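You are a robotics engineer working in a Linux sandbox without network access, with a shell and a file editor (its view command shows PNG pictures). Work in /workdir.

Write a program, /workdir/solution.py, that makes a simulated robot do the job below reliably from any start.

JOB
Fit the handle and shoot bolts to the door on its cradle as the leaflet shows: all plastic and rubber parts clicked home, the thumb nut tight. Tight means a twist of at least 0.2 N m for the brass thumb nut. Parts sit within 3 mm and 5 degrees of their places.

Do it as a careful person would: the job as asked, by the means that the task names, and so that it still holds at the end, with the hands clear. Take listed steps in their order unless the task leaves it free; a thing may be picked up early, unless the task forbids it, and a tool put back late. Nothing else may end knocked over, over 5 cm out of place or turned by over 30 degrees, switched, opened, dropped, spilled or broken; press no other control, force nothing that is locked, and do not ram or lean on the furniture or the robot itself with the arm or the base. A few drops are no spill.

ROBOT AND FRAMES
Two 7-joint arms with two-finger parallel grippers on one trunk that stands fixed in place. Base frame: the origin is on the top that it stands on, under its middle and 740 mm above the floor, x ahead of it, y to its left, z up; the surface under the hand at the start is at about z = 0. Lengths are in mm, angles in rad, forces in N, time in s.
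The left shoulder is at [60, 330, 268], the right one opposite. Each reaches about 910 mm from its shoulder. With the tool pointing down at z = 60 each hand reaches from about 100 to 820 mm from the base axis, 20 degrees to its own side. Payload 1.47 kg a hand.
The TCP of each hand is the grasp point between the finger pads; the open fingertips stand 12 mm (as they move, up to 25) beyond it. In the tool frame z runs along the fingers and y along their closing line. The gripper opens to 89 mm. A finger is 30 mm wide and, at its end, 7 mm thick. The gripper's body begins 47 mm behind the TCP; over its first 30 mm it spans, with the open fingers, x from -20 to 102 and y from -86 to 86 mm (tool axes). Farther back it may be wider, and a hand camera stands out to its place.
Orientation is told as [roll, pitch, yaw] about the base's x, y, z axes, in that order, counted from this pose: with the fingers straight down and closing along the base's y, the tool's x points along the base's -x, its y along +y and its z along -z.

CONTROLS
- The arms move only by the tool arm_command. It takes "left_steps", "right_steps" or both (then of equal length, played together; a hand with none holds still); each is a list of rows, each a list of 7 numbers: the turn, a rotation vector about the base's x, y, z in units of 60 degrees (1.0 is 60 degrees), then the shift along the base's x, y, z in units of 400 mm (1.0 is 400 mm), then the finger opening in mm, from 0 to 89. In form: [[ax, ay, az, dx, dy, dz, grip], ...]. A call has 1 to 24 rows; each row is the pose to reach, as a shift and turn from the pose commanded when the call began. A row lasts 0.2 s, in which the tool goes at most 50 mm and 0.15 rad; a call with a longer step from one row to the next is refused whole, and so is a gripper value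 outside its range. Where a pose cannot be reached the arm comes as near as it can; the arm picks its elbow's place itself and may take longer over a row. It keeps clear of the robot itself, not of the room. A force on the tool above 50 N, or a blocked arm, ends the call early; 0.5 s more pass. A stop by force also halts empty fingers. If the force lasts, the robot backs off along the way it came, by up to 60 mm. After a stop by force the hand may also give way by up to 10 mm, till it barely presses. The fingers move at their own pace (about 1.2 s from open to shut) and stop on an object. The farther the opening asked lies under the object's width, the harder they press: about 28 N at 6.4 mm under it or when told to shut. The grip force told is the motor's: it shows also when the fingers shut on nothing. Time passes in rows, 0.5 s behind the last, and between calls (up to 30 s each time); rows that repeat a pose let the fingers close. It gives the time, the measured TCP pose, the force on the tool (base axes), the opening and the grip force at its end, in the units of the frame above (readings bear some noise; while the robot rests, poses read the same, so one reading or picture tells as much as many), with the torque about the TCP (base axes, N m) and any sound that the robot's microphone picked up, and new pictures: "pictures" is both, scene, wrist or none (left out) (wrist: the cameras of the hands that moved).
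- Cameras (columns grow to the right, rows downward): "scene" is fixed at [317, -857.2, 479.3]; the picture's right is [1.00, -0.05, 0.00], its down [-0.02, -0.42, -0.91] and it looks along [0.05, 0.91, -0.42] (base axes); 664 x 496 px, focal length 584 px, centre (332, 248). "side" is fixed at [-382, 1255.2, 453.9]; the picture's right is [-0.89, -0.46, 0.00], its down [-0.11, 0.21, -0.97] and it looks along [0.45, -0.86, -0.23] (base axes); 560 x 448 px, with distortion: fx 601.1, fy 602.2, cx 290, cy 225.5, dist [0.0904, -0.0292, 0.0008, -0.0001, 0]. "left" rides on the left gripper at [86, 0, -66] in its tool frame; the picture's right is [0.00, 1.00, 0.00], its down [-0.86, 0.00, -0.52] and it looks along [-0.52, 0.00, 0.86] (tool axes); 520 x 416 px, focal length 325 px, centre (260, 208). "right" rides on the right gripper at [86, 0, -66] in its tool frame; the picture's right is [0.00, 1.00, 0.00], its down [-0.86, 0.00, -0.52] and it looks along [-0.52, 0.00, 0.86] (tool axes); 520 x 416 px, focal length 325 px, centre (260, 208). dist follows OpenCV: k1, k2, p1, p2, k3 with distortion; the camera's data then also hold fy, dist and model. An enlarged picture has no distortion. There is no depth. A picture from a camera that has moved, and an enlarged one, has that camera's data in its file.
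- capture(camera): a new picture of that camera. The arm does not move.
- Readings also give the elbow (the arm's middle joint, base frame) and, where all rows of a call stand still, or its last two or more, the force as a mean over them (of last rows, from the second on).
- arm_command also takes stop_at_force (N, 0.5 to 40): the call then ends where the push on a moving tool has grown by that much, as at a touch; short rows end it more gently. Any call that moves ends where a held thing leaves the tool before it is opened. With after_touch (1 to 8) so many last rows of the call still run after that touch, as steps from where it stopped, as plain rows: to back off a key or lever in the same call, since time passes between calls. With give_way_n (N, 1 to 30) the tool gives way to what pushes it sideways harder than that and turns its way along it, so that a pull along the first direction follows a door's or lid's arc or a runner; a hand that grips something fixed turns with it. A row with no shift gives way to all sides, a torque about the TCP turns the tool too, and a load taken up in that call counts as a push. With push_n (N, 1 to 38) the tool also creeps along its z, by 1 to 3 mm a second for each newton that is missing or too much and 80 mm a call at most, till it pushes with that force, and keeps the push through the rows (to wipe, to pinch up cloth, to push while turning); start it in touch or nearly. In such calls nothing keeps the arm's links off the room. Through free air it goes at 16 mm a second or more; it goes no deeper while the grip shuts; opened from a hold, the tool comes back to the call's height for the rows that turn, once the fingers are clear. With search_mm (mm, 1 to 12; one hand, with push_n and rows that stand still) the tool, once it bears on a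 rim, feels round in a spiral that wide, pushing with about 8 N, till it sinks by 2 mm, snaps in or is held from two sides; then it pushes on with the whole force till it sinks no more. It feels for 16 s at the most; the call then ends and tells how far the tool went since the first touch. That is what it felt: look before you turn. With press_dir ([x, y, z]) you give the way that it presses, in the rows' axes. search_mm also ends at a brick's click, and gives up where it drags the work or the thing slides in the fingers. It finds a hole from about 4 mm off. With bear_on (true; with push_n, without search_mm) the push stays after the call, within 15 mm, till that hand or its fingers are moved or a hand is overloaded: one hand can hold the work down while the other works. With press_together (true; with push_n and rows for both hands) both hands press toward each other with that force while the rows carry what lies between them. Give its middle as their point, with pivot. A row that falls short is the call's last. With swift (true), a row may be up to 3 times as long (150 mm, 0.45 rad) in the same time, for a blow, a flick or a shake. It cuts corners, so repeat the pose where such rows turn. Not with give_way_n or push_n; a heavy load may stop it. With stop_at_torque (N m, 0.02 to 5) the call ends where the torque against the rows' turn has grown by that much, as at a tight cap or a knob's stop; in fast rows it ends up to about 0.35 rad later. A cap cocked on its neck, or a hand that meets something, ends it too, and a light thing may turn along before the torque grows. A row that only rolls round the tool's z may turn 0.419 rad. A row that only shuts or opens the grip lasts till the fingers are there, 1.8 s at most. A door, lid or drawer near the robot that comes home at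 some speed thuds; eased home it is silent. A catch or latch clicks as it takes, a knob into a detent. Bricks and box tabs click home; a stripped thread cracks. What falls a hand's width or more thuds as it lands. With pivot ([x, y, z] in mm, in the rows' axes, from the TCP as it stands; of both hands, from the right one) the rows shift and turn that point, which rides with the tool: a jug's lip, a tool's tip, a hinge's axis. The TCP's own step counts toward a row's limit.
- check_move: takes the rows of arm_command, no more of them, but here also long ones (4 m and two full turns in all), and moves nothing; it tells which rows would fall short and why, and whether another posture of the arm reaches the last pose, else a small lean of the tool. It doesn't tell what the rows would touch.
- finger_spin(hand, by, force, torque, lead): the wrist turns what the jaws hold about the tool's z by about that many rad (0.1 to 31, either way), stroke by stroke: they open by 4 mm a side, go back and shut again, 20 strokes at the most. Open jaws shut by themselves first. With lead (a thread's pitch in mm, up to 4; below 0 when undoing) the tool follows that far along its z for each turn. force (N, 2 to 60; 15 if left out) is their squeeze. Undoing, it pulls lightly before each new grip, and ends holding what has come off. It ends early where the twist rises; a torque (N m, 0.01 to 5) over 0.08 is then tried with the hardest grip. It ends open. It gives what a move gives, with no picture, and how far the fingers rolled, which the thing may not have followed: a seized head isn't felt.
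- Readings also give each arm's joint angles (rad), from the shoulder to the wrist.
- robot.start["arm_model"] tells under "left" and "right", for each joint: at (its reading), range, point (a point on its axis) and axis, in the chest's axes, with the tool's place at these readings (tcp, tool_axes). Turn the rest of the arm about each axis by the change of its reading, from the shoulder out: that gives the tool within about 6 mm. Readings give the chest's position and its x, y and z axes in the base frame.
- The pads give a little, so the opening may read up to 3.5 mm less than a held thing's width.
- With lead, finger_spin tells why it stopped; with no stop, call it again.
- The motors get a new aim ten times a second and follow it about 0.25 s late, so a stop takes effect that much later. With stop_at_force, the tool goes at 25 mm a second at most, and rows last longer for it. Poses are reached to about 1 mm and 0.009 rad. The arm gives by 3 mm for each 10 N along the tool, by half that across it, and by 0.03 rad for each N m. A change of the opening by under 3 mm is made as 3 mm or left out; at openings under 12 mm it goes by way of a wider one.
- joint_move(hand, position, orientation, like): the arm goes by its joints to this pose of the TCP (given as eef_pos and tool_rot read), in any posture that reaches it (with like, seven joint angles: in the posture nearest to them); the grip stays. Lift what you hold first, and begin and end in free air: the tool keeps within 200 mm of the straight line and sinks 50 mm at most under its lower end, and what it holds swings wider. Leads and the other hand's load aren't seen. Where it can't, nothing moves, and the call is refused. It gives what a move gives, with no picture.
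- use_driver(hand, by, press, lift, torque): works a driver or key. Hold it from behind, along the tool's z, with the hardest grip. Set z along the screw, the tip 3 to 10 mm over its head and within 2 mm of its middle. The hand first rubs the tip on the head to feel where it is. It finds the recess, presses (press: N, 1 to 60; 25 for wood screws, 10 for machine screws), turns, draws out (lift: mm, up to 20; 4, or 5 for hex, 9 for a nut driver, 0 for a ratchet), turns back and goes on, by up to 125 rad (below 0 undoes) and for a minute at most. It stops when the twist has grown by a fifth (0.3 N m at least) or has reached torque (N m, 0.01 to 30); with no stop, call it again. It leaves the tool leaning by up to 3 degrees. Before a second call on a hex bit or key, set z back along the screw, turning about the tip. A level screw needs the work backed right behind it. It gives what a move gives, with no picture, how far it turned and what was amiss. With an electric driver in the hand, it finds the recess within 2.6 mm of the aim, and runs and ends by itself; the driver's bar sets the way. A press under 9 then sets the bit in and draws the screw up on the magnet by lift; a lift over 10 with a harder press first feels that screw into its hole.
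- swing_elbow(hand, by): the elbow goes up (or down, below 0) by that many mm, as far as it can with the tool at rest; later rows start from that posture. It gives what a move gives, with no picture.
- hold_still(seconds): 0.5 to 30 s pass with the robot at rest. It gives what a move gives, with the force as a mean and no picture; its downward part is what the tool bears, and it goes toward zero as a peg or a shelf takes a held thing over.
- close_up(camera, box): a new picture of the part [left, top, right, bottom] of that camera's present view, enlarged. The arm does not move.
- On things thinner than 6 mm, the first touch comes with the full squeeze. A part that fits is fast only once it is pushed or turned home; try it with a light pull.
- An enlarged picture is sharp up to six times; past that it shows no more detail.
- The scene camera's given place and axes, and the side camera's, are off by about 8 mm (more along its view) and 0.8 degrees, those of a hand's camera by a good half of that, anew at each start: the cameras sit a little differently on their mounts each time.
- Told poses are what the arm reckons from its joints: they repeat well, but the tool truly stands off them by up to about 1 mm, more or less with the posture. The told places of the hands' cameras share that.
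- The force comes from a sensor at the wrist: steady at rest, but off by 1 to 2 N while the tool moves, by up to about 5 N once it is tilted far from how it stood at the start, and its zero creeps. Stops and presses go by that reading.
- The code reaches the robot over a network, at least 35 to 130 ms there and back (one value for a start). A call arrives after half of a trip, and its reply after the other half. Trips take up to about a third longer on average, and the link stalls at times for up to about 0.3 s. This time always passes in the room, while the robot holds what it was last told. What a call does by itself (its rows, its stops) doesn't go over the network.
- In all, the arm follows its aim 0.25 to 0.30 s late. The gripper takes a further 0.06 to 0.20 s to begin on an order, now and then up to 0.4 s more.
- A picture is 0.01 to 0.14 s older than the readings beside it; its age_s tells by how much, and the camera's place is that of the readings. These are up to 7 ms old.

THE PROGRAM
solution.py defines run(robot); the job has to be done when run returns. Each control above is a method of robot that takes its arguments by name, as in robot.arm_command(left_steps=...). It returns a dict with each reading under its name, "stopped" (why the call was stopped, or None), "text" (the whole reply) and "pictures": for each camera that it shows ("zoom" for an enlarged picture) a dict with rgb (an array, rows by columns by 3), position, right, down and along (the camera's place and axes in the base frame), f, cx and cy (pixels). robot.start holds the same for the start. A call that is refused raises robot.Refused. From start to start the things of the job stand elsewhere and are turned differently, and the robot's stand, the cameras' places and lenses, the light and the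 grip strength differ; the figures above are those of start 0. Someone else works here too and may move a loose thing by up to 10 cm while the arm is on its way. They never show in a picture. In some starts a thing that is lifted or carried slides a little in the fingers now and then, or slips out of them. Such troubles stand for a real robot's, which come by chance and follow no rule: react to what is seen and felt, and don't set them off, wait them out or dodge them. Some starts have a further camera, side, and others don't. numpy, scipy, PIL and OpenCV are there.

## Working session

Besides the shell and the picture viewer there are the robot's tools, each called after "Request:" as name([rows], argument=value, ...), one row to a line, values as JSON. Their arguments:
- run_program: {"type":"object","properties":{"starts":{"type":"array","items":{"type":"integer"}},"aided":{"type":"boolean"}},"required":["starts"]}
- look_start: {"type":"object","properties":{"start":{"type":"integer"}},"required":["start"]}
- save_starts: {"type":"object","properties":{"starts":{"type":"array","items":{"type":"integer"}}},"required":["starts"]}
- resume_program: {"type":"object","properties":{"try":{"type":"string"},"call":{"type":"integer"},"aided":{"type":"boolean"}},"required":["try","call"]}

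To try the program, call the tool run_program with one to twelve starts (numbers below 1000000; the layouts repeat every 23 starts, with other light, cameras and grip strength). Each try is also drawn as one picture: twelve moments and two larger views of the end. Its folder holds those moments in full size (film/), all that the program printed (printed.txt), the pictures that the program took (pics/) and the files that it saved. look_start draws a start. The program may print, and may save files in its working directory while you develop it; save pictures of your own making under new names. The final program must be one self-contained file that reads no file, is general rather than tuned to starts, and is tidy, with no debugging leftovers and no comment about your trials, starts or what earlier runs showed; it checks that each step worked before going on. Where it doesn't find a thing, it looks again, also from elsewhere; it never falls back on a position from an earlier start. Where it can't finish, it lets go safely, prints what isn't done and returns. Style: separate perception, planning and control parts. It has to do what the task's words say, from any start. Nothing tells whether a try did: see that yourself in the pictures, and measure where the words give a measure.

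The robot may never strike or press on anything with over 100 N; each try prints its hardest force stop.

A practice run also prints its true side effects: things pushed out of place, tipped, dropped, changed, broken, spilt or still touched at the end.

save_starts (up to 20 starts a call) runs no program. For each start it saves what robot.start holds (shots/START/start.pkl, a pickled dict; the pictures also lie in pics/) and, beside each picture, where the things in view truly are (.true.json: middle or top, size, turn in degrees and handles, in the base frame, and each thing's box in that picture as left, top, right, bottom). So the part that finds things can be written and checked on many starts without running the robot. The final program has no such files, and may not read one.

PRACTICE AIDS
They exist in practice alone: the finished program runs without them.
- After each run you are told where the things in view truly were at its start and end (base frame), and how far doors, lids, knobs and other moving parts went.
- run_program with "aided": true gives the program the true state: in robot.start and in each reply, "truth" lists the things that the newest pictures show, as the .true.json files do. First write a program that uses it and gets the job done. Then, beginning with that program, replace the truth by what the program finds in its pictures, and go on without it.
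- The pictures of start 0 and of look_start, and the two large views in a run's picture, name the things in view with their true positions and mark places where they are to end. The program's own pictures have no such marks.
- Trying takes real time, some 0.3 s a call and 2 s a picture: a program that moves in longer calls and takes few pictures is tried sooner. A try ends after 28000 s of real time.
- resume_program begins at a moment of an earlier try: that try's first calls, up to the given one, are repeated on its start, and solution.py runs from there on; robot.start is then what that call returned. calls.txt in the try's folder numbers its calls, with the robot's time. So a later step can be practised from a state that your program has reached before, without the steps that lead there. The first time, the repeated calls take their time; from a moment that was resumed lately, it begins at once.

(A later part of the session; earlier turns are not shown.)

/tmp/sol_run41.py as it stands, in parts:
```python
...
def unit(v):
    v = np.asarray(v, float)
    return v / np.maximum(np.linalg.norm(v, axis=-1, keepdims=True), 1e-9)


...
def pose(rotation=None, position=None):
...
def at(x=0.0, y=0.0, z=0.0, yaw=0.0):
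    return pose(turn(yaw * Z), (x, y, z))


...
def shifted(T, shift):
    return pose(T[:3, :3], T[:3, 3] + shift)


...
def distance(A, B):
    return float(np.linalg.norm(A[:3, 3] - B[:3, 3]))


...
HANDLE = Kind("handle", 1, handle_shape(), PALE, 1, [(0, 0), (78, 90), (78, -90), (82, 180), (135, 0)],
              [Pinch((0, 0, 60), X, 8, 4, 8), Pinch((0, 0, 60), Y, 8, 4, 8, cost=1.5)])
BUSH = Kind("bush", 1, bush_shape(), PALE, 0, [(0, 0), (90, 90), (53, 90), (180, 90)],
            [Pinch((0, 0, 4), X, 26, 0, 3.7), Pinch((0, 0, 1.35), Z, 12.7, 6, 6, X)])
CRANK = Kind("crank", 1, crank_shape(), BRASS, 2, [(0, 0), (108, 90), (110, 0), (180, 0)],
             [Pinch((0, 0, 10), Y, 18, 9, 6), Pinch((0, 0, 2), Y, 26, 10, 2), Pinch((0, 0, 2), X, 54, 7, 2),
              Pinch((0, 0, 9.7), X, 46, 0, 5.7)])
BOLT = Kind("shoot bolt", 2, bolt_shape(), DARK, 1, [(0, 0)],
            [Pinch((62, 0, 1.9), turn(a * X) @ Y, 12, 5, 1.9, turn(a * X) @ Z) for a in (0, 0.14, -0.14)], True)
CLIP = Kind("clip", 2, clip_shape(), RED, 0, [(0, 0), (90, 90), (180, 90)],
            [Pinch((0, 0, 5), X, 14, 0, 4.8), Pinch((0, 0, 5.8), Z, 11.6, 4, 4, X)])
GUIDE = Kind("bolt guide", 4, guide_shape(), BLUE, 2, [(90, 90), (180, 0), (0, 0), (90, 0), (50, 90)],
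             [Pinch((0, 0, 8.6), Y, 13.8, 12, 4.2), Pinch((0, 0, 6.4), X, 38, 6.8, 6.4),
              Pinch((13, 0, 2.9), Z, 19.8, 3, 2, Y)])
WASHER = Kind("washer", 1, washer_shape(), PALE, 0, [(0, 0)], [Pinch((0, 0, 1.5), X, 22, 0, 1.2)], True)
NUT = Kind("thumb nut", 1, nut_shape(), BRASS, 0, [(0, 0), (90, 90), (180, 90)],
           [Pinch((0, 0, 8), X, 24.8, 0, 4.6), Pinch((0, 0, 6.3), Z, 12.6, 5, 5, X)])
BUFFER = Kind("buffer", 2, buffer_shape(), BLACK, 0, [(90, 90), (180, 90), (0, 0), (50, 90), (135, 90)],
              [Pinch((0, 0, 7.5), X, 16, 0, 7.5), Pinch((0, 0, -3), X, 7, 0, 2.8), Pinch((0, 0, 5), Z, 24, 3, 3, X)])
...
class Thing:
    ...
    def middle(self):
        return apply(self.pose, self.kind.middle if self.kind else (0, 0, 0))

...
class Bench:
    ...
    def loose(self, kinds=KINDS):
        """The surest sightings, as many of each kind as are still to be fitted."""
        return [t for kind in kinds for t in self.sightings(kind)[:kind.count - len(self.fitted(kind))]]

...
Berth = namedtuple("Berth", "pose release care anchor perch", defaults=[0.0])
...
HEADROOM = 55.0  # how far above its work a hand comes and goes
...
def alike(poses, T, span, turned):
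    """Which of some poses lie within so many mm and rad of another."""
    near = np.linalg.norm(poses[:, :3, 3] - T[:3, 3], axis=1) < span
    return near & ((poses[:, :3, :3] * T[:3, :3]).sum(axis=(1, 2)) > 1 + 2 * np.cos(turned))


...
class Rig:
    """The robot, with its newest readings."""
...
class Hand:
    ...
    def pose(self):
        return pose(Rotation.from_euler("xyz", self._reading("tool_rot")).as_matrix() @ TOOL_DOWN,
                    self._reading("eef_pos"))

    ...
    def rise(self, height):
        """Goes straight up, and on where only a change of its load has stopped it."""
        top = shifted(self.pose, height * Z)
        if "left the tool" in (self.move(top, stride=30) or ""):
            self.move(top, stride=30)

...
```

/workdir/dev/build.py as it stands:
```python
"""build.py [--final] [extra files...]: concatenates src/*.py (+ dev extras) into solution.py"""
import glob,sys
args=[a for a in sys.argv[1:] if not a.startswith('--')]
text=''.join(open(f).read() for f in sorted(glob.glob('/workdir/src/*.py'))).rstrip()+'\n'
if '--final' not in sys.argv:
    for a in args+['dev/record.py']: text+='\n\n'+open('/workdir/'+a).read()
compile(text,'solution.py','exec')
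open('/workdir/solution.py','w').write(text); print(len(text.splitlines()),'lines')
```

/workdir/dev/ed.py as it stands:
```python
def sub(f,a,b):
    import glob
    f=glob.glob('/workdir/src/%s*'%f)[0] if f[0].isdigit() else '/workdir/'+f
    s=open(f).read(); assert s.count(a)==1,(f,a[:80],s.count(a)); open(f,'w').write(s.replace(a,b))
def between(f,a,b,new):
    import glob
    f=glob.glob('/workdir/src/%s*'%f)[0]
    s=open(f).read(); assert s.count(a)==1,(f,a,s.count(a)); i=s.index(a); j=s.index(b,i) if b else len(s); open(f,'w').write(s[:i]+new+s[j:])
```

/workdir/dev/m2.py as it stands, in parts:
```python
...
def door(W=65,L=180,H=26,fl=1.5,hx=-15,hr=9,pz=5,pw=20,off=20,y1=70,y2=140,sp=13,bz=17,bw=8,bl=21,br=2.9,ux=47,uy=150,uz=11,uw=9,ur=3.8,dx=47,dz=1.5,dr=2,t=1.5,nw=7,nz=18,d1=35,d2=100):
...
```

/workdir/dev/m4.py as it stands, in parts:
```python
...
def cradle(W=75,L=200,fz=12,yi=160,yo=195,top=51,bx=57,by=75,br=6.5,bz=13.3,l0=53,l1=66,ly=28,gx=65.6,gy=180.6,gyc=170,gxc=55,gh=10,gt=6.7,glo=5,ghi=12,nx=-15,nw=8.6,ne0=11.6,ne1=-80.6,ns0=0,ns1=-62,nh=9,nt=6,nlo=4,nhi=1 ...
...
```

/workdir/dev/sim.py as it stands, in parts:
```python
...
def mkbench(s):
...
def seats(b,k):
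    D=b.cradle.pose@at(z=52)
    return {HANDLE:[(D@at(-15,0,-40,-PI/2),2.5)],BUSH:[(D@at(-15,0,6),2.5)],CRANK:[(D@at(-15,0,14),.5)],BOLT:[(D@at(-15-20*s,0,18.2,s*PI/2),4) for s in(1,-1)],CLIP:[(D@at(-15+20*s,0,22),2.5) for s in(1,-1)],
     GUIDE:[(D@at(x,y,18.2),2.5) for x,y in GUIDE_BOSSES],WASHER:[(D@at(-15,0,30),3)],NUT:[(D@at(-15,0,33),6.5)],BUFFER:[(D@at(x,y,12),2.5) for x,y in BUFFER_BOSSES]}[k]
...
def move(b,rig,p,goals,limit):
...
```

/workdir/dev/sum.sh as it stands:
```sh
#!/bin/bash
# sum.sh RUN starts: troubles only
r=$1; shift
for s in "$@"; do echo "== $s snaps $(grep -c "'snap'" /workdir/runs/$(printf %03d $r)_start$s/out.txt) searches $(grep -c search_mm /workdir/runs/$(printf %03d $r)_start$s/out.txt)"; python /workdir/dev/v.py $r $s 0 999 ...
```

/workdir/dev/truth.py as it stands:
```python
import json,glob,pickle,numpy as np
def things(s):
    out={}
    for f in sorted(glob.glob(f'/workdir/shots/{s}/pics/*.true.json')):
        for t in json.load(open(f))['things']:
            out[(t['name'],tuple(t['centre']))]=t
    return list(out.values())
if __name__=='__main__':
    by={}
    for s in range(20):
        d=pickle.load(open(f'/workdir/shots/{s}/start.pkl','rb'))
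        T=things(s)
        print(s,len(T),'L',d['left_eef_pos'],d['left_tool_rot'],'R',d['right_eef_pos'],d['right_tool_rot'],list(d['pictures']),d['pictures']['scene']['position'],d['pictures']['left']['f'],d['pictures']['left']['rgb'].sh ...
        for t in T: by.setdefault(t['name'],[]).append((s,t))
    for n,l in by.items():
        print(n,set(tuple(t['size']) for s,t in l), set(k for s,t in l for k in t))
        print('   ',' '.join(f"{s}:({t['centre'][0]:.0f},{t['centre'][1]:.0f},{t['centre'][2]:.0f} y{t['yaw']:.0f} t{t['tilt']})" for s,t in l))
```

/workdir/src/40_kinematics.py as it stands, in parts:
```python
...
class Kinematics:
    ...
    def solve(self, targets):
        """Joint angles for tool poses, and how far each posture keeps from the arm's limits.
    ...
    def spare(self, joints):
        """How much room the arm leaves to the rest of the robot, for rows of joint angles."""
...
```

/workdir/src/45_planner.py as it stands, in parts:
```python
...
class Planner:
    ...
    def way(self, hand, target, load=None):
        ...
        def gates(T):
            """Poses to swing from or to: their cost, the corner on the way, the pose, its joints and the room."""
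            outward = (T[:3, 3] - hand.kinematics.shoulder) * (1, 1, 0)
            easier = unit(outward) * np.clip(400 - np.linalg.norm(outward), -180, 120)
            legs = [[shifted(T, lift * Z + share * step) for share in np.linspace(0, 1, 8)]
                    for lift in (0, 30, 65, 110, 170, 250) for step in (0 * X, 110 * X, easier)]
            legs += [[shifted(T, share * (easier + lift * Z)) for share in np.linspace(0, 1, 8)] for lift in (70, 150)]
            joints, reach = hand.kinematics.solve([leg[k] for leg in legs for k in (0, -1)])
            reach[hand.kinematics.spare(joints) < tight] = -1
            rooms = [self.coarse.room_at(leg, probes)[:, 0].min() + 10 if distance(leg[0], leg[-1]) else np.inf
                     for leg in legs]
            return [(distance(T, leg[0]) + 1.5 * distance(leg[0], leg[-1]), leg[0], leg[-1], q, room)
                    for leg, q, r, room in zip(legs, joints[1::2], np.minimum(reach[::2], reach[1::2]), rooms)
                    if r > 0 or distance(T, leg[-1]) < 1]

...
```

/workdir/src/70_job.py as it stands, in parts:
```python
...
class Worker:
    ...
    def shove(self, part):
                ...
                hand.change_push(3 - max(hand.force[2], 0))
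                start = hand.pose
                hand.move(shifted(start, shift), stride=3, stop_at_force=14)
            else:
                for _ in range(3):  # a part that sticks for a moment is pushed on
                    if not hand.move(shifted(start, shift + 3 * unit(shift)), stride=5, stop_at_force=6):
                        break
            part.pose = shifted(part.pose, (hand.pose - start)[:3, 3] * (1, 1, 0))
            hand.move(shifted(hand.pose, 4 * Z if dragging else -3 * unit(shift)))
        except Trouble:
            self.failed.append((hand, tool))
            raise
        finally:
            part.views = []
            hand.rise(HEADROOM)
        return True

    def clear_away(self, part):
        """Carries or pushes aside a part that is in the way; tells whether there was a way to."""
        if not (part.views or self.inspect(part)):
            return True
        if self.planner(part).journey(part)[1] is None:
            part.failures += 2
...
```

```bash
cd /workdir/dev && cat > sim2.py <<'EOF'
"""planner on the parts near a column only"""
from sim import *
for s in map(int,sys.argv[1:]):
  b,R=mkbench(s); rig=Rig(R); print('START',s,flush=True)
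  for k in(HANDLE,BUSH,CRANK,BOLT,CLIP,GUIDE,WASHER,NUT,BUFFER):
    if k is BUSH: b.door.pose=b.cradle.pose@at(z=52)
    S=[Berth(T,rel,10,b.door) for T,rel in seats(b,k)]
    for i,p in enumerate(b.loose([k])):
        if np.hypot(p.middle[0]-60,abs(p.middle[1])-330)<140: move(b,rig,p,S[i:],0)
        p.pose=S[i].pose; p.loose=False
EOF
(timeout 550 python sim2.py 6 1 2 3 4 7 > /tmp/s0.txt &  timeout 550 python sim2.py 9 11 12 13 15 17 8 > /tmp/s1.txt; wait); cat /tmp/s0.txt /tmp/s1.txt | cut -c1-330
```

```text
START 6
  NO PLAN crank [124. 235.   8.] 0.0 shove ('left', array([122., 232.,  47.]), 32, array([ -0., -60.,   0.]), 'DRAG') 25.3s
   crank [124, 175, 8] c7.3 r10° w18/34 r9.1>r10° w18/27 r10.4 goal tip[1.8, 0.0, 11.3]
START 1
   bolt guide [168, -372, 7] c21.3 r35° w20/31 r2.6>r35° w20/29 r3.6  tip[3.1, 3.3, 2.9] | [448, -64, 7] c7.0 r65° w38/54 r2.0>r25° w38/47 r2.9 goal tip[-0.0, 8.2, 0.4]
START 2
   clip [172, -275, 6] c7.5 l25° w14/30 r1.9>l25° w14/23 r1.9 goal tip[-0.0, -12.1, 7.4]
START 3
   clip [175, -301, 6] c7.9 l25° w14/30 r1.9>l25° w14/23 r4.4 goal tip[0.0, -12.1, 7.4]
START 4
   crank [132, -224, 8] c9.8 r25° w46/62 r6.6>r25° w46/55 r19.1 goal tip[0.0, 12.1, 12.1]
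START 7
   clip [195, -297, 6] c6.1 r25° w14/30 r1.9>r25° w14/23 r1.9 goal tip[0.0, -12.1, 7.4]
   bolt guide [100, -213, 7] c17.0 r35° w38/54 r1.8>r35° w38/47 r2.8  tip[-0.0, 2.5, 16.9] | [448, -16, 7] c6.9 l65° w38/54 r2.0>l25° w38/47 r2.9 goal tip[-0.0, 8.2, 0.4]
START 9
  NO PLAN bolt guide [ 151. -235.    7.] 90.0 shove ('right', array([ 153., -259.,   32.]), 42, array([-23.,  87.,   0.]), '') 11.0s
   bolt guide [128, -148, 7] c14.0 l0° w20/36 r3.0>l0° w20/29 r4.0  tip[11.0, -4.0, 2.9] | [448, -148, 7] c6.7 r65° w38/54 r2.0>r25° w38/47 r2.9 goal tip[-0.0, 8.2, 0.4]
START 11
   bolt guide [96, -459, 7] c16.4 r25° w38/54 r1.6>r65° w38/47 r1.6  tip[-0.0, -0.1, 10.9] | [277, -326, 17] c2.7 r0° w38/54 r1.4>r0° w38/47 r3.9 goal tip[0.0, 0.0, 1.4]
START 12
   bolt guide [121, -223, 7] c16.8 r25° w38/54 r2.2>r25° w38/47 r3.2  tip[0.0, 0.7, 14.9] | [448, -16, 7] c6.9 l65° w38/54 r2.0>l25° w38/47 r2.9 goal tip[-0.0, 8.2, 0.4]
START 13
  NO PLAN clip [ 156. -236.    7.] 90.0 shove ('right', array([ 156., -253.,   34.]), 24, array([ 0., 60.,  0.]), '') 15.7s
   clip [156, -176, 7] c17.9 l30° w12/28 r1.9>l0° w12/21 r3.9  tip[-4.0, -10.0, 5.8] | [436, -76, 7] c9.4 r55° w14/30 r3.9>r35° w14/23 r2.7 goal tip[0.0, 8.7, -3.5]
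START 15
   bolt guide [114, -225, 7] c16.7 l35° w38/54 r1.8>l35° w38/47 r2.8  tip[-0.0, 2.5, 16.9] | [448, -16, 7] c6.9 l65° w38/54 r2.0>l25° w38/47 r2.9 goal tip[-0.0, 8.2, 0.4]
START 17
   bolt guide [121, -215, 7] c16.1 r35° w20/36 r1.8>r35° w20/29 r2.8  tip[2.5, 2.5, 2.9] | [364, -376, 7] c8.7 r65° w38/54 r1.6>r25° w38/47 r2.0 goal tip[0.0, 7.8, -0.5]
START 8
   buffer [123, -454, 8] c17.9 r30° w24/40 r2.0>r0° w24/33 r3.9  tip[-5.0, -10.0, 5.0] | [400, -100, 8] c11.3 r55° w16/32 r1.7>r35° w16/25 r1.2  tip[0.0, 5.5, 4.9] | [290, -690, 19] c1.3 r0° w16/32 r1.5>r0° w16/25 r4.0 goal tip[0.0, -2.0, 1.5]
```

```bash
cd /workdir/dev && cat > e52.py <<'EOF'
from ed import *
sub('70','''            hand.move(shifted(hand.pose, 4 * Z if dragging else -3 * unit(shift)))
        except Trouble:
            self.failed.append((hand, tool))
            raise
        finally:
            part.views = []
            hand.rise(HEADROOM)
        return True
''','''            hand.move(shifted(hand.pose, 4 * Z if dragging else -3 * unit(shift)))
            end = hand.pose
            hand.rise(HEADROOM)
            if distance(hand.pose, end) < HEADROOM - 15:  # an arm that can't rise here goes back the way it came
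                for T in (end, shifted(end, (start - end)[:3, 3] * (1, 1, 0)), shifted(tool, HEADROOM * Z)):
                    hand.move(T, stride=30)
        except Trouble:
            self.failed.append((hand, tool))
            hand.rise(HEADROOM)
            raise
        finally:
            part.views = []
        return True
''')
sub('45','''            joints, reach = hand.kinematics.solve([leg[k] for leg in legs for k in (0, -1)])
            reach[hand.kinematics.spare(joints) < tight] = -1
''','''            ends = np.array([leg[k] for leg in legs for k in (0, -1)])
            joints, reach = hand.kinematics.solve(ends)
            reach[hand.kinematics.spare(joints) < tight] = -1
            for tool in hand.beyond:
                reach[alike(ends, tool, 25, 0.25) & ~alike(ends, T, 1, 0.1)] = -1
''')
EOF
PYTHONPATH=. python e52.py && cd .. && awk 'length>120 {print FILENAME": "FNR}' src/*.py; python dev/build.py dev/trace.py; bash dev/sum.sh 41 41 42 49 51
```

```text
2818 lines
== 41 snaps 9 searches 1
380 the fingers don't hold the shoot bolt as they should
784 the guide is not where it was seen
1109 the thumb nut resists 0.32 N m, 0.3 mm above its seat
== 42 snaps 9 searches 1
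506 the fingers did not shut on the guide as they should
513   < inspect False 4.6s
688 the fingers don't hold the guide as they should
694   < inspect False 5.4s
1154 the thumb nut resists 0.29 N m, -0.1 mm above its seat
== 49 snaps 9 searches 1
732 the fingers met something on their way to the guide
1029 the thumb nut resists 0.28 N m, 0.5 mm above its seat
== 51 snaps 9 searches 2
131 the fingers don't hold the thumb nut as they should
136   < inspect False 3.6s
#294 t456.0 arm_c {'push_n': 37, 'give_way_n': 2} r 229.6,-372.0,110.0 0.002,-0.087,2.88 F-4.0,-1.4,36.0 g0.0/22  {'heard': 'snap, pop'}
990 the thumb nut resists 0.27 N m, 0.1 mm above its seat
```

Request:
run_program(starts=[52,53,54,55,56,57,58,59,60,61,62,63])

```text
start 52: the program ran to its end; ended at 1223 s after 671 calls; force stops 0; side effects: none; picture: runs/043_start52/film.png
truly, at the start (base frame, mm): door handle middle [486.0, 272.0, 43.0], turned 116.0 degrees; loft door panel middle [449.0, 23.0, 13.0], turned -89.0 degrees; bolt crank middle [124.0, 235.0, 8.0], turned 40.0 degrees; shoot bolt middle [315.0, 317.0, 19.0], turned -4.0 degrees; shoot bolt middle [311.0, 272.0, 19.0], turned -4.0 degrees; spindle washer middle [393.0, -234.0, 23.0], turned -91.0 degrees; spindle bush middle [176.0, 51.0, 7.0], turned -125.0 degrees; push-on clip middle [237.0, 50.0, 18.0], turned -94.0 degrees; door buffer middle [491.0, -195.0, 8.0], turned -67.0 degrees; push-on clip middle [582.0, -336.0, 6.0], turned 1.0 degrees; door buffer middle [117.0, -173.0, 8.0], turned 110.0 degrees; bolt guide middle [364.0, -456.0, 7.0], turned 118.0 degrees; bolt guide middle [514.0, -341.0, 7.0], turned 56.0 degrees; bolt guide middle [175.0, -91.0, 10.0], turned 163.0 degrees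; bolt guide middle [224.0, -452.0, 7.0], turned -160.0 degrees; brass thumb nut middle [279.0, -233.0, 21.0], turned 134.0 degrees
truly, at the end (base frame, mm): door handle middle [260.0, -6.0, 55.0], turned -90.0 degrees; loft door panel middle [278.0, 25.0, 65.0], turned -90.0 degrees; bolt crank middle [260.0, 25.0, 74.0], turned 93.0 degrees; shoot bolt middle [240.0, 118.0, 72.0], turned 90.0 degrees; shoot bolt middle [280.0, -68.0, 72.0], turned -90.0 degrees; spindle washer middle [260.0, 26.0, 83.0], turned -136.0 degrees; spindle bush middle [260.0, 25.0, 59.0], turned 146.0 degrees; push-on clip middle [240.0, 24.0, 80.0], turned -65.0 degrees; door buffer middle [320.0, 175.0, 69.0], turned -149.0 degrees; push-on clip middle [280.0, 27.0, 80.0], turned 120.0 degrees; door buffer middle [321.0, -125.0, 69.0], turned -34.0 degrees; bolt guide middle [240.0, 95.0, 73.0], turned -90.0 degrees; bolt guide middle [280.0, -45.0, 73.0], turned 90.0 degrees; bolt guide middle [280.0, -115.0, 73.0], turned -90.0 degrees; bolt guide middle [239.0, 165.0, 73.0], turned -90.0 degrees; brass thumb nut middle [260.0, 26.0, 91.0], turned 165.0 degrees

END calls 671 sim 1222.7 real 1808 cpu 174

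start 53: the program ran to its end; ended at 1149 s after 655 calls; force stops 0; side effects: none; picture: runs/043_start53/film.png
truly, at the start (base frame, mm): door handle middle [503.0, 552.0, 43.0], turned 94.0 degrees; loft door panel middle [444.0, 142.0, 13.0], turned -89.0 degrees; bolt crank middle [608.0, 404.0, 8.0], turned -130.0 degrees; shoot bolt middle [334.0, 446.0, 19.0], turned 17.0 degrees; shoot bolt middle [347.0, 402.0, 19.0], turned 17.0 degrees; spindle washer middle [410.0, -136.0, 23.0], turned -90.0 degrees; spindle bush middle [266.0, -297.0, 7.0], turned 130.0 degrees; push-on clip middle [195.0, -297.0, 6.0], turned -156.0 degrees; door buffer middle [243.0, -362.0, 8.0], turned -139.0 degrees; push-on clip middle [478.0, -141.0, 6.0], turned 36.0 degrees; door buffer middle [244.0, -88.0, 12.0], turned 90.0 degrees; bolt guide middle [521.0, -193.0, 7.0], turned 112.0 degrees; bolt guide middle [411.0, -318.0, 7.0], turned -63.0 degrees; bolt guide middle [357.0, -119.0, 17.0], turned -13.0 degrees; bolt guide middle [100.0, -213.0, 7.0], turned -169.0 degrees; brass thumb nut middle [309.0, -246.0, 21.0], turned -122.0 degrees
truly, at the end (base frame, mm): door handle middle [260.0, 93.0, 55.0], turned -90.0 degrees; loft door panel middle [279.0, 125.0, 65.0], turned -90.0 degrees; bolt crank middle [260.0, 125.0, 74.0], turned 90.0 degrees; shoot bolt middle [240.0, 220.0, 72.0], turned 90.0 degrees; shoot bolt middle [280.0, 31.0, 72.0], turned -90.0 degrees; spindle washer middle [260.0, 125.0, 83.0], turned -30.0 degrees; spindle bush middle [260.0, 125.0, 59.0], turned -66.0 degrees; push-on clip middle [240.0, 125.0, 80.0], turned 176.0 degrees; door buffer middle [322.0, -25.0, 69.0], turned 8.0 degrees; push-on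 clip middle [280.0, 125.0, 80.0], turned 110.0 degrees; door buffer middle [320.0, 275.0, 69.0], turned 11.0 degrees; bolt guide middle [280.0, 55.0, 73.0], turned -90.0 degrees; bolt guide middle [240.0, 195.0, 73.0], turned -90.0 degrees; bolt guide middle [280.0, -15.0, 73.0], turned -90.0 degrees; bolt guide middle [240.0, 265.0, 73.0], turned -89.0 degrees; brass thumb nut middle [260.0, 125.0, 91.0], turned -169.0 degrees

END calls 655 sim 1149.2 real 1650 cpu 130

start 54: the program ran to its end; ended at 1444 s after 903 calls; force stops 0; side effects: none; picture: runs/043_start54/film.png
truly, at the start (base frame, mm): door handle middle [640.0, -65.0, 43.0], turned 100.0 degrees; loft door panel middle [453.0, -408.0, 13.0], turned -87.0 degrees; bolt crank middle [428.0, -25.0, 8.0], turned 10.0 degrees; shoot bolt middle [188.0, -77.0, 19.0], turned -3.0 degrees; shoot bolt middle [186.0, -123.0, 19.0], turned -3.0 degrees; spindle washer middle [410.0, -636.0, 23.0], turned -90.0 degrees; spindle bush middle [65.0, -691.0, 7.0], turned -51.0 degrees; push-on clip middle [232.0, -345.0, 18.0], turned -66.0 degrees; door buffer middle [123.0, -454.0, 8.0], turned 8.0 degrees; push-on clip middle [253.0, -407.0, 18.0], turned -56.0 degrees; door buffer middle [162.0, -586.0, 8.0], turned -92.0 degrees; bolt guide middle [430.0, -820.0, 7.0], turned -83.0 degrees; bolt guide middle [69.0, -749.0, 7.0], turned -72.0 degrees; bolt guide middle [155.0, -852.0, 7.0], turned 2.0 degrees; bolt guide middle [520.0, -704.0, 7.0], turned 152.0 degrees; brass thumb nut middle [380.0, -706.0, 21.0], turned -141.0 degrees
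truly, at the end (base frame, mm): door handle middle [260.0, -406.0, 55.0], turned -90.0 degrees; loft door panel middle [279.0, -375.0, 65.0], turned -90.0 degrees; bolt crank middle [260.0, -375.0, 74.0], turned -91.0 degrees; shoot bolt middle [281.0, -469.0, 72.0], turned -90.0 degrees; shoot bolt middle [241.0, -281.0, 72.0], turned 90.0 degrees; spindle washer middle [261.0, -375.0, 83.0], turned 165.0 degrees; spindle bush middle [260.0, -375.0, 59.0], turned 85.0 degrees; door buffer middle [322.0, -225.0, 69.0], turned -147.0 degrees; push-on clip middle [240.0, -375.0, 80.0], turned -87.0 degrees; door buffer middle [321.0, -525.0, 69.0], turned -105.0 degrees; bolt guide middle [241.0, -235.0, 73.0], turned 90.0 degrees; bolt guide middle [280.0, -515.0, 73.0], turned -90.0 degrees; bolt guide middle [280.0, -445.0, 73.0], turned -90.0 degrees; bolt guide middle [240.0, -305.0, 73.0], turned 89.0 degrees; brass thumb nut middle [260.0, -375.0, 91.0], turned -113.0 degrees; board of door fittings middle [320.0, -686.0, 14.0], turned -91.0 degrees

END calls 903 sim 1443.9 real 2082 cpu 168

start 55: the program ran to its end; ended at 1370 s after 761 calls; force stops 0; side effects: none; picture: runs/043_start55/film.png
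truly, at the start (base frame, mm): door handle middle [448.0, 215.0, 43.0], turned -102.0 degrees; loft door panel middle [451.0, -93.0, 13.0], turned -87.0 degrees; bolt crank middle [109.0, 185.0, 8.0], turned 111.0 degrees; shoot bolt middle [298.0, 219.0, 19.0], turned -7.0 degrees; shoot bolt middle [293.0, 173.0, 19.0], turned -7.0 degrees; spindle washer middle [358.0, -329.0, 23.0], turned -93.0 degrees; spindle bush middle [201.0, -545.0, 7.0], turned -77.0 degrees; push-on clip middle [130.0, -116.0, 6.0], turned 93.0 degrees; door buffer middle [317.0, -525.0, 8.0], turned 67.0 degrees; push-on clip middle [267.0, -390.0, 20.0], turned 84.0 degrees; door buffer middle [383.0, -570.0, 8.0], turned 65.0 degrees; bolt guide middle [542.0, -479.0, 7.0], turned -100.0 degrees; bolt guide middle [597.0, -307.0, 7.0], turned 46.0 degrees; bolt guide middle [151.0, -235.0, 7.0], turned -43.0 degrees; bolt guide middle [510.0, -345.0, 7.0], turned -138.0 degrees; brass thumb nut middle [476.0, -478.0, 7.0], turned -2.0 degrees
truly, at the end (base frame, mm): door handle middle [260.0, -106.0, 55.0], turned -90.0 degrees; loft door panel middle [279.0, -75.0, 65.0], turned -90.0 degrees; bolt crank middle [260.0, -75.0, 74.0], turned -90.0 degrees; shoot bolt middle [280.0, -169.0, 72.0], turned -90.0 degrees; shoot bolt middle [240.0, 20.0, 72.0], turned 90.0 degrees; spindle washer middle [260.0, -75.0, 83.0], turned 11.0 degrees; spindle bush middle [260.0, -75.0, 59.0], turned -18.0 degrees; push-on clip middle [280.0, -75.0, 80.0], turned 102.0 degrees; door buffer middle [321.0, -225.0, 69.0], turned -163.0 degrees; push-on clip middle [240.0, -75.0, 80.0], turned 134.0 degrees; door buffer middle [321.0, 75.0, 69.0], turned -158.0 degrees; bolt guide middle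 [240.0, 65.0, 73.0], turned 91.0 degrees; bolt guide middle [280.0, -145.0, 73.0], turned 90.0 degrees; bolt guide middle [280.0, -215.0, 73.0], turned 90.0 degrees; bolt guide middle [240.0, -5.0, 73.0], turned 90.0 degrees; brass thumb nut middle [260.0, -75.0, 91.0], turned 30.0 degrees

END calls 761 sim 1370.2 real 1900 cpu 193

start 56: the program ran to its end; ended at 1634 s after 1027 calls; force stops 0; side effects: none; picture: runs/043_start56/film.png
truly, at the start (base frame, mm): door handle middle [522.0, 44.0, 43.0], turned 85.0 degrees; loft door panel middle [455.0, -334.0, 13.0], turned -89.0 degrees; bolt crank middle [86.0, -60.0, 8.0], turned 0.0 degrees; shoot bolt middle [325.0, -28.0, 19.0], turned 1.0 degrees; shoot bolt middle [326.0, -74.0, 19.0], turned 1.0 degrees; spindle washer middle [410.0, -636.0, 23.0], turned -90.0 degrees; spindle bush middle [303.0, -877.0, 7.0], turned -67.0 degrees; push-on clip middle [170.0, -545.0, 6.0], turned 90.0 degrees; door buffer middle [491.0, -739.0, 8.0], turned 30.0 degrees; push-on clip middle [464.0, -558.0, 6.0], turned 161.0 degrees; door buffer middle [63.0, -727.0, 8.0], turned 142.0 degrees; bolt guide middle [589.0, -652.0, 7.0], turned -156.0 degrees; bolt guide middle [246.0, -587.0, 10.0], turned 82.0 degrees; bolt guide middle [129.0, -811.0, 7.0], turned 143.0 degrees; bolt guide middle [72.0, -490.0, 7.0], turned -134.0 degrees; brass thumb nut middle [92.0, -665.0, 7.0], turned 151.0 degrees
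truly, at the end (base frame, mm): door handle middle [260.0, -407.0, 55.0], turned -90.0 degrees; loft door panel middle [279.0, -375.0, 65.0], turned -90.0 degrees; bolt crank middle [260.0, -375.0, 74.0], turned -90.0 degrees; shoot bolt middle [280.0, -470.0, 72.0], turned -90.0 degrees; shoot bolt middle [241.0, -281.0, 72.0], turned 90.0 degrees; spindle washer middle [260.0, -376.0, 83.0], turned 60.0 degrees; spindle bush middle [260.0, -375.0, 59.0], turned 10.0 degrees; push-on clip middle [240.0, -375.0, 80.0], turned -90.0 degrees; door buffer middle [320.0, -526.0, 69.0], turned 58.0 degrees; push-on clip middle [280.0, -375.0, 80.0], turned -120.0 degrees; door buffer middle [321.0, -226.0, 69.0], turned -154.0 degrees; bolt guide middle [279.0, -515.0, 73.0], turned -90.0 degrees; bolt guide middle [280.0, -445.0, 73.0], turned 90.0 degrees; bolt guide middle [240.0, -235.0, 73.0], turned -90.0 degrees; bolt guide middle [240.0, -305.0, 73.0], turned -89.0 degrees; brass thumb nut middle [260.0, -375.0, 91.0], turned -138.0 degrees

END calls 1027 sim 1633.5 real 2308 cpu 223

start 57: the program ran to its end; ended at 1210 s after 694 calls; force stops 0; side effects: none; picture: runs/043_start57/film.png
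truly, at the start (base frame, mm): door handle middle [568.0, 248.0, 43.0], turned 175.0 degrees; loft door panel middle [456.0, -44.0, 13.0], turned -88.0 degrees; bolt crank middle [236.0, 306.0, 8.0], turned 117.0 degrees; shoot bolt middle [185.0, 228.0, 19.0], turned 0.0 degrees; shoot bolt middle [185.0, 182.0, 19.0], turned 0.0 degrees; spindle washer middle [397.0, -326.0, 23.0], turned -92.0 degrees; spindle bush middle [493.0, -382.0, 7.0], turned -30.0 degrees; push-on clip middle [330.0, -70.0, 18.0], turned -24.0 degrees; door buffer middle [404.0, -497.0, 8.0], turned 149.0 degrees; push-on clip middle [205.0, -200.0, 18.0], turned -118.0 degrees; door buffer middle [312.0, -557.0, 8.0], turned 6.0 degrees; bolt guide middle [366.0, -548.0, 7.0], turned 86.0 degrees; bolt guide middle [175.0, -153.0, 7.0], turned 159.0 degrees; bolt guide middle [97.0, -459.0, 7.0], turned -48.0 degrees; bolt guide middle [507.0, -323.0, 7.0], turned 107.0 degrees; brass thumb nut middle [196.0, -535.0, 7.0], turned 160.0 degrees
truly, at the end (base frame, mm): door handle middle [260.0, -106.0, 55.0], turned -90.0 degrees; loft door panel middle [279.0, -75.0, 65.0], turned -90.0 degrees; bolt crank middle [260.0, -75.0, 74.0], turned 89.0 degrees; shoot bolt middle [280.0, -170.0, 72.0], turned -90.0 degrees; shoot bolt middle [240.0, 20.0, 72.0], turned 90.0 degrees; spindle washer middle [260.0, -75.0, 83.0], turned -93.0 degrees; spindle bush middle [260.0, -75.0, 60.0], turned -33.0 degrees; push-on clip middle [280.0, -76.0, 80.0], turned -84.0 degrees; door buffer middle [321.0, 75.0, 69.0], turned -126.0 degrees; push-on clip middle [240.0, -75.0, 80.0], turned -144.0 degrees; door buffer middle [321.0, -225.0, 69.0], turned 124.0 degrees; bolt guide middle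 [240.0, 65.0, 73.0], turned -90.0 degrees; bolt guide middle [280.0, -145.0, 73.0], turned -90.0 degrees; bolt guide middle [280.0, -215.0, 73.0], turned -90.0 degrees; bolt guide middle [240.0, -5.0, 73.0], turned -90.0 degrees; brass thumb nut middle [260.0, -75.0, 91.0], turned 177.0 degrees

END calls 694 sim 1210.2 real 1747 cpu 120

start 58: the program ran to its end; ended at 1249 s after 708 calls; force stops 0; side effects: none; picture: runs/043_start58/film.png
truly, at the start (base frame, mm): door handle middle [502.0, 519.0, 43.0], turned 61.0 degrees; loft door panel middle [454.0, 125.0, 13.0], turned -90.0 degrees; bolt crank middle [507.0, 388.0, 8.0], turned 58.0 degrees; shoot bolt middle [329.0, 464.0, 19.0], turned -2.0 degrees; shoot bolt middle [327.0, 418.0, 19.0], turned -2.0 degrees; spindle washer middle [410.0, -136.0, 23.0], turned -90.0 degrees; spindle bush middle [484.0, -199.0, 7.0], turned -140.0 degrees; push-on clip middle [320.0, -298.0, 6.0], turned 130.0 degrees; door buffer middle [495.0, -119.0, 8.0], turned 77.0 degrees; push-on clip middle [336.0, 74.0, 18.0], turned 72.0 degrees; door buffer middle [121.0, -20.0, 8.0], turned 64.0 degrees; bolt guide middle [114.0, 64.0, 7.0], turned 22.0 degrees; bolt guide middle [127.0, -89.0, 7.0], turned -64.0 degrees; bolt guide middle [121.0, -223.0, 7.0], turned -116.0 degrees; bolt guide middle [154.0, 114.0, 7.0], turned -81.0 degrees; brass thumb nut middle [343.0, -205.0, 21.0], turned 76.0 degrees
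truly, at the end (base frame, mm): door handle middle [260.0, 94.0, 55.0], turned -90.0 degrees; loft door panel middle [279.0, 125.0, 65.0], turned -90.0 degrees; bolt crank middle [260.0, 126.0, 74.0], turned -91.0 degrees; shoot bolt middle [240.0, 220.0, 72.0], turned 90.0 degrees; shoot bolt middle [281.0, 31.0, 72.0], turned -90.0 degrees; spindle washer middle [260.0, 126.0, 83.0], turned -76.0 degrees; spindle bush middle [260.0, 125.0, 59.0], turned -79.0 degrees; push-on clip middle [280.0, 125.0, 80.0], turned -125.0 degrees; door buffer middle [322.0, -24.0, 69.0], turned 49.0 degrees; push-on clip middle [240.0, 126.0, 80.0], turned -12.0 degrees; door buffer middle [321.0, 276.0, 69.0], turned 81.0 degrees; bolt guide middle [240.0, 195.0, 73.0], turned 90.0 degrees; bolt guide middle [280.0, 55.0, 73.0], turned -89.0 degrees; bolt guide middle [281.0, -15.0, 73.0], turned -90.0 degrees; bolt guide middle [240.0, 265.0, 73.0], turned 90.0 degrees; brass thumb nut middle [260.0, 125.0, 91.0], turned 138.0 degrees

END calls 708 sim 1248.7 real 1788 cpu 150

start 59: the program ran to its end; ended at 1755 s after 903 calls; force stops 0; side effects: none; picture: runs/043_start59/film.png
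truly, at the start (base frame, mm): door handle middle [468.0, 129.0, 43.0], turned 117.0 degrees; loft door panel middle [447.0, -173.0, 13.0], turned -87.0 degrees; bolt crank middle [96.0, -146.0, 8.0], turned 153.0 degrees; shoot bolt middle [298.0, 176.0, 19.0], turned -6.0 degrees; shoot bolt middle [294.0, 130.0, 19.0], turned -6.0 degrees; spindle washer middle [410.0, -436.0, 23.0], turned -90.0 degrees; spindle bush middle [475.0, -389.0, 7.0], turned 74.0 degrees; push-on clip middle [156.0, -236.0, 7.0], turned -120.0 degrees; door buffer middle [118.0, -586.0, 8.0], turned -11.0 degrees; push-on clip middle [260.0, -605.0, 6.0], turned -93.0 degrees; door buffer middle [525.0, -462.0, 8.0], turned 164.0 degrees; bolt guide middle [63.0, -504.0, 7.0], turned 86.0 degrees; bolt guide middle [319.0, -639.0, 7.0], turned -136.0 degrees; bolt guide middle [551.0, -548.0, 7.0], turned 29.0 degrees; bolt guide middle [597.0, -409.0, 7.0], turned 97.0 degrees; brass thumb nut middle [259.0, -478.0, 21.0], turned -86.0 degrees
truly, at the end (base frame, mm): door handle middle [260.0, -206.0, 55.0], turned -90.0 degrees; loft door panel middle [279.0, -175.0, 65.0], turned -90.0 degrees; bolt crank middle [261.0, -175.0, 74.0], turned -91.0 degrees; shoot bolt middle [281.0, -270.0, 72.0], turned -90.0 degrees; shoot bolt middle [241.0, -80.0, 72.0], turned 90.0 degrees; spindle washer middle [261.0, -175.0, 83.0], turned 44.0 degrees; spindle bush middle [260.0, -175.0, 60.0], turned 57.0 degrees; push-on clip middle [281.0, -175.0, 80.0], turned -73.0 degrees; door buffer middle [322.0, -325.0, 69.0], turned 151.0 degrees; push-on clip middle [241.0, -174.0, 80.0], turned 107.0 degrees; door buffer middle [321.0, -25.0, 69.0], turned -8.0 degrees; bolt guide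 middle [281.0, -245.0, 73.0], turned 89.0 degrees; bolt guide middle [240.0, -105.0, 73.0], turned -90.0 degrees; bolt guide middle [281.0, -315.0, 73.0], turned -90.0 degrees; bolt guide middle [240.0, -35.0, 73.0], turned -91.0 degrees; brass thumb nut middle [260.0, -175.0, 91.0], turned -35.0 degrees

END calls 903 sim 1755.0 real 2704 cpu 190

start 60: the program ran to its end; ended at 1148 s after 629 calls; force stops 0; side effects: none; picture: runs/043_start60/film.png
truly, at the start (base frame, mm): door handle middle [552.0, 318.0, 43.0], turned 47.0 degrees; loft door panel middle [452.0, 65.0, 13.0], turned -88.0 degrees; bolt crank middle [253.0, 402.0, 8.0], turned -78.0 degrees; shoot bolt middle [335.0, 334.0, 19.0], turned 3.0 degrees; shoot bolt middle [337.0, 288.0, 19.0], turned 3.0 degrees; spindle washer middle [400.0, -217.0, 23.0], turned -90.0 degrees; spindle bush middle [300.0, -409.0, 7.0], turned 174.0 degrees; push-on clip middle [204.0, -323.0, 20.0], turned -125.0 degrees; door buffer middle [503.0, -421.0, 8.0], turned 30.0 degrees; push-on clip middle [467.0, -252.0, 6.0], turned -145.0 degrees; door buffer middle [59.0, -57.0, 8.0], turned -3.0 degrees; bolt guide middle [120.0, -58.0, 7.0], turned 177.0 degrees; bolt guide middle [128.0, -117.0, 7.0], turned 63.0 degrees; bolt guide middle [207.0, -422.0, 7.0], turned -66.0 degrees; bolt guide middle [567.0, -325.0, 7.0], turned -72.0 degrees; brass thumb nut middle [321.0, -290.0, 21.0], turned 114.0 degrees
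truly, at the end (base frame, mm): door handle middle [260.0, -6.0, 55.0], turned -90.0 degrees; loft door panel middle [279.0, 25.0, 65.0], turned -90.0 degrees; bolt crank middle [261.0, 25.0, 74.0], turned -91.0 degrees; shoot bolt middle [240.0, 121.0, 72.0], turned 90.0 degrees; shoot bolt middle [281.0, -69.0, 72.0], turned -90.0 degrees; spindle washer middle [261.0, 26.0, 83.0], turned -30.0 degrees; spindle bush middle [261.0, 25.0, 59.0], turned -173.0 degrees; push-on clip middle [281.0, 25.0, 80.0], turned -123.0 degrees; door buffer middle [322.0, -125.0, 69.0], turned 78.0 degrees; push-on clip middle [241.0, 26.0, 80.0], turned -113.0 degrees; door buffer middle [322.0, 175.0, 69.0], turned -64.0 degrees; bolt guide middle [281.0, -115.0, 73.0], turned -90.0 degrees; bolt guide middle [241.0, 95.0, 73.0], turned -90.0 degrees; bolt guide middle [281.0, -45.0, 73.0], turned -90.0 degrees; bolt guide middle [241.0, 165.0, 73.0], turned -90.0 degrees; brass thumb nut middle [260.0, 25.0, 91.0], turned 111.0 degrees

END calls 629 sim 1148.2 real 1663 cpu 136

start 61: the program ran to its end; ended at 1296 s after 722 calls; force stops 0; side effects: none; picture: runs/043_start61/film.png
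truly, at the start (base frame, mm): door handle middle [256.0, 488.0, 43.0], turned 16.0 degrees; loft door panel middle [449.0, 114.0, 13.0], turned -91.0 degrees; bolt crank middle [482.0, 565.0, 8.0], turned -2.0 degrees; shoot bolt middle [349.0, 415.0, 19.0], turned -3.0 degrees; shoot bolt middle [347.0, 369.0, 19.0], turned -3.0 degrees; spindle washer middle [410.0, -136.0, 23.0], turned -90.0 degrees; spindle bush middle [168.0, -58.0, 7.0], turned -64.0 degrees; push-on clip middle [603.0, -115.0, 6.0], turned -105.0 degrees; door buffer middle [159.0, 118.0, 8.0], turned -1.0 degrees; push-on clip middle [239.0, -26.0, 18.0], turned -37.0 degrees; door buffer middle [507.0, -328.0, 8.0], turned 40.0 degrees; bolt guide middle [104.0, 67.0, 7.0], turned -99.0 degrees; bolt guide middle [164.0, 64.0, 7.0], turned -154.0 degrees; bolt guide middle [85.0, -2.0, 7.0], turned -153.0 degrees; bolt guide middle [114.0, -225.0, 7.0], turned -144.0 degrees; brass thumb nut middle [350.0, -315.0, 7.0], turned 42.0 degrees
truly, at the end (base frame, mm): door handle middle [260.0, 94.0, 55.0], turned -90.0 degrees; loft door panel middle [279.0, 126.0, 65.0], turned -90.0 degrees; bolt crank middle [261.0, 126.0, 74.0], turned -91.0 degrees; shoot bolt middle [241.0, 220.0, 72.0], turned 90.0 degrees; shoot bolt middle [280.0, 31.0, 72.0], turned -90.0 degrees; spindle washer middle [260.0, 126.0, 83.0], turned -49.0 degrees; spindle bush middle [261.0, 126.0, 60.0], turned -170.0 degrees; push-on clip middle [281.0, 125.0, 80.0], turned -33.0 degrees; door buffer middle [322.0, 276.0, 69.0], turned -159.0 degrees; push-on clip middle [241.0, 126.0, 80.0], turned -36.0 degrees; door buffer middle [322.0, -24.0, 69.0], turned 46.0 degrees; bolt guide middle [241.0, 196.0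, 73.0], turned 91.0 degrees; bolt guide middle [281.0, 56.0, 73.0], turned -90.0 degrees; bolt guide middle [281.0, -14.0, 73.0], turned -90.0 degrees; bolt guide middle [241.0, 266.0, 73.0], turned -89.0 degrees; brass thumb nut middle [260.0, 125.0, 91.0], turned 114.0 degrees

END calls 722 sim 1296.3 real 1811 cpu 181

start 62: the program ran to its end; ended at 1192 s after 679 calls; force stops 0; side effects: none; picture: runs/043_start62/film.png
truly, at the start (base frame, mm): door handle middle [458.0, -49.0, 43.0], turned -166.0 degrees; loft door panel middle [454.0, -366.0, 13.0], turned -90.0 degrees; bolt crank middle [172.0, -1.0, 8.0], turned -171.0 degrees; shoot bolt middle [286.0, -72.0, 19.0], turned -3.0 degrees; shoot bolt middle [283.0, -118.0, 19.0], turned -3.0 degrees; spindle washer middle [410.0, -636.0, 23.0], turned -90.0 degrees; spindle bush middle [252.0, -599.0, 9.0], turned 74.0 degrees; push-on clip middle [273.0, -314.0, 18.0], turned 89.0 degrees; door buffer middle [473.0, -762.0, 8.0], turned -131.0 degrees; push-on clip middle [96.0, -682.0, 6.0], turned -178.0 degrees; door buffer middle [191.0, -609.0, 11.0], turned 168.0 degrees; bolt guide middle [227.0, -823.0, 7.0], turned -140.0 degrees; bolt guide middle [148.0, -512.0, 7.0], turned 32.0 degrees; bolt guide middle [493.0, -662.0, 7.0], turned 130.0 degrees; bolt guide middle [42.0, -499.0, 7.0], turned -107.0 degrees; brass thumb nut middle [254.0, -731.0, 21.0], turned 43.0 degrees
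truly, at the end (base frame, mm): door handle middle [260.0, -406.0, 55.0], turned -91.0 degrees; loft door panel middle [279.0, -375.0, 65.0], turned -90.0 degrees; bolt crank middle [260.0, -375.0, 74.0], turned 89.0 degrees; shoot bolt middle [281.0, -470.0, 72.0], turned -90.0 degrees; shoot bolt middle [240.0, -280.0, 72.0], turned 90.0 degrees; spindle washer middle [261.0, -375.0, 83.0], turned -1.0 degrees; spindle bush middle [261.0, -375.0, 59.0], turned 154.0 degrees; push-on clip middle [240.0, -374.0, 80.0], turned -91.0 degrees; door buffer middle [322.0, -525.0, 69.0], turned -156.0 degrees; push-on clip middle [280.0, -375.0, 80.0], turned -43.0 degrees; door buffer middle [321.0, -225.0, 69.0], turned -40.0 degrees; bolt guide middle [281.0, -515.0, 73.0], turned -90.0 degrees; bolt guide middle [240.0, -305.0, 73.0], turned -91.0 degrees; bolt guide middle [281.0, -445.0, 73.0], turned -90.0 degrees; bolt guide middle [240.0, -235.0, 73.0], turned -90.0 degrees; brass thumb nut middle [260.0, -375.0, 91.0], turned 56.0 degrees

END calls 679 sim 1191.5 real 1721 cpu 126

start 63: the program ran to its end; ended at 1352 s after 747 calls; force stops 0; side effects: none; picture: runs/043_start63/film.png
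truly, at the start (base frame, mm): door handle middle [490.0, 415.0, 43.0], turned -70.0 degrees; loft door panel middle [459.0, 128.0, 13.0], turned -90.0 degrees; bolt crank middle [313.0, 501.0, 8.0], turned 6.0 degrees; shoot bolt middle [267.0, 427.0, 19.0], turned -1.0 degrees; shoot bolt middle [267.0, 381.0, 19.0], turned -1.0 degrees; spindle washer middle [410.0, -136.0, 23.0], turned -90.0 degrees; spindle bush middle [340.0, -92.0, 7.0], turned -18.0 degrees; push-on clip middle [293.0, -101.0, 6.0], turned -127.0 degrees; door buffer middle [487.0, -154.0, 8.0], turned 73.0 degrees; push-on clip middle [505.0, -81.0, 6.0], turned 10.0 degrees; door buffer middle [152.0, -34.0, 8.0], turned -35.0 degrees; bolt guide middle [316.0, -298.0, 7.0], turned -57.0 degrees; bolt guide middle [480.0, -280.0, 7.0], turned 134.0 degrees; bolt guide middle [32.0, -126.0, 7.0], turned 16.0 degrees; bolt guide middle [121.0, -215.0, 7.0], turned -88.0 degrees; brass thumb nut middle [320.0, 18.0, 19.0], turned -147.0 degrees
truly, at the end (base frame, mm): door handle middle [260.0, 93.0, 55.0], turned -91.0 degrees; loft door panel middle [279.0, 125.0, 65.0], turned -90.0 degrees; bolt crank middle [261.0, 125.0, 74.0], turned -92.0 degrees; shoot bolt middle [241.0, 221.0, 72.0], turned 90.0 degrees; shoot bolt middle [281.0, 29.0, 72.0], turned -90.0 degrees; spindle washer middle [260.0, 125.0, 83.0], turned -29.0 degrees; push-on clip middle [281.0, 124.0, 80.0], turned 160.0 degrees; door buffer middle [322.0, -25.0, 69.0], turned 48.0 degrees; push-on clip middle [241.0, 126.0, 80.0], turned 41.0 degrees; door buffer middle [322.0, 275.0, 69.0], turned 179.0 degrees; bolt guide middle [281.0, 55.0, 73.0], turned 90.0 degrees; bolt guide middle [241.0, 195.0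, 73.0], turned 90.0 degrees; bolt guide middle [241.0, 265.0, 73.0], turned -89.0 degrees; bolt guide middle [281.0, -15.0, 73.0], turned 90.0 degrees; brass thumb nut middle [260.0, 125.0, 91.0], turned -92.0 degrees; board of pegs middle [225.0, -925.0, 7.0], turned -90.0 degrees

END calls 747 sim 1352.0 real 1973 cpu 158
```

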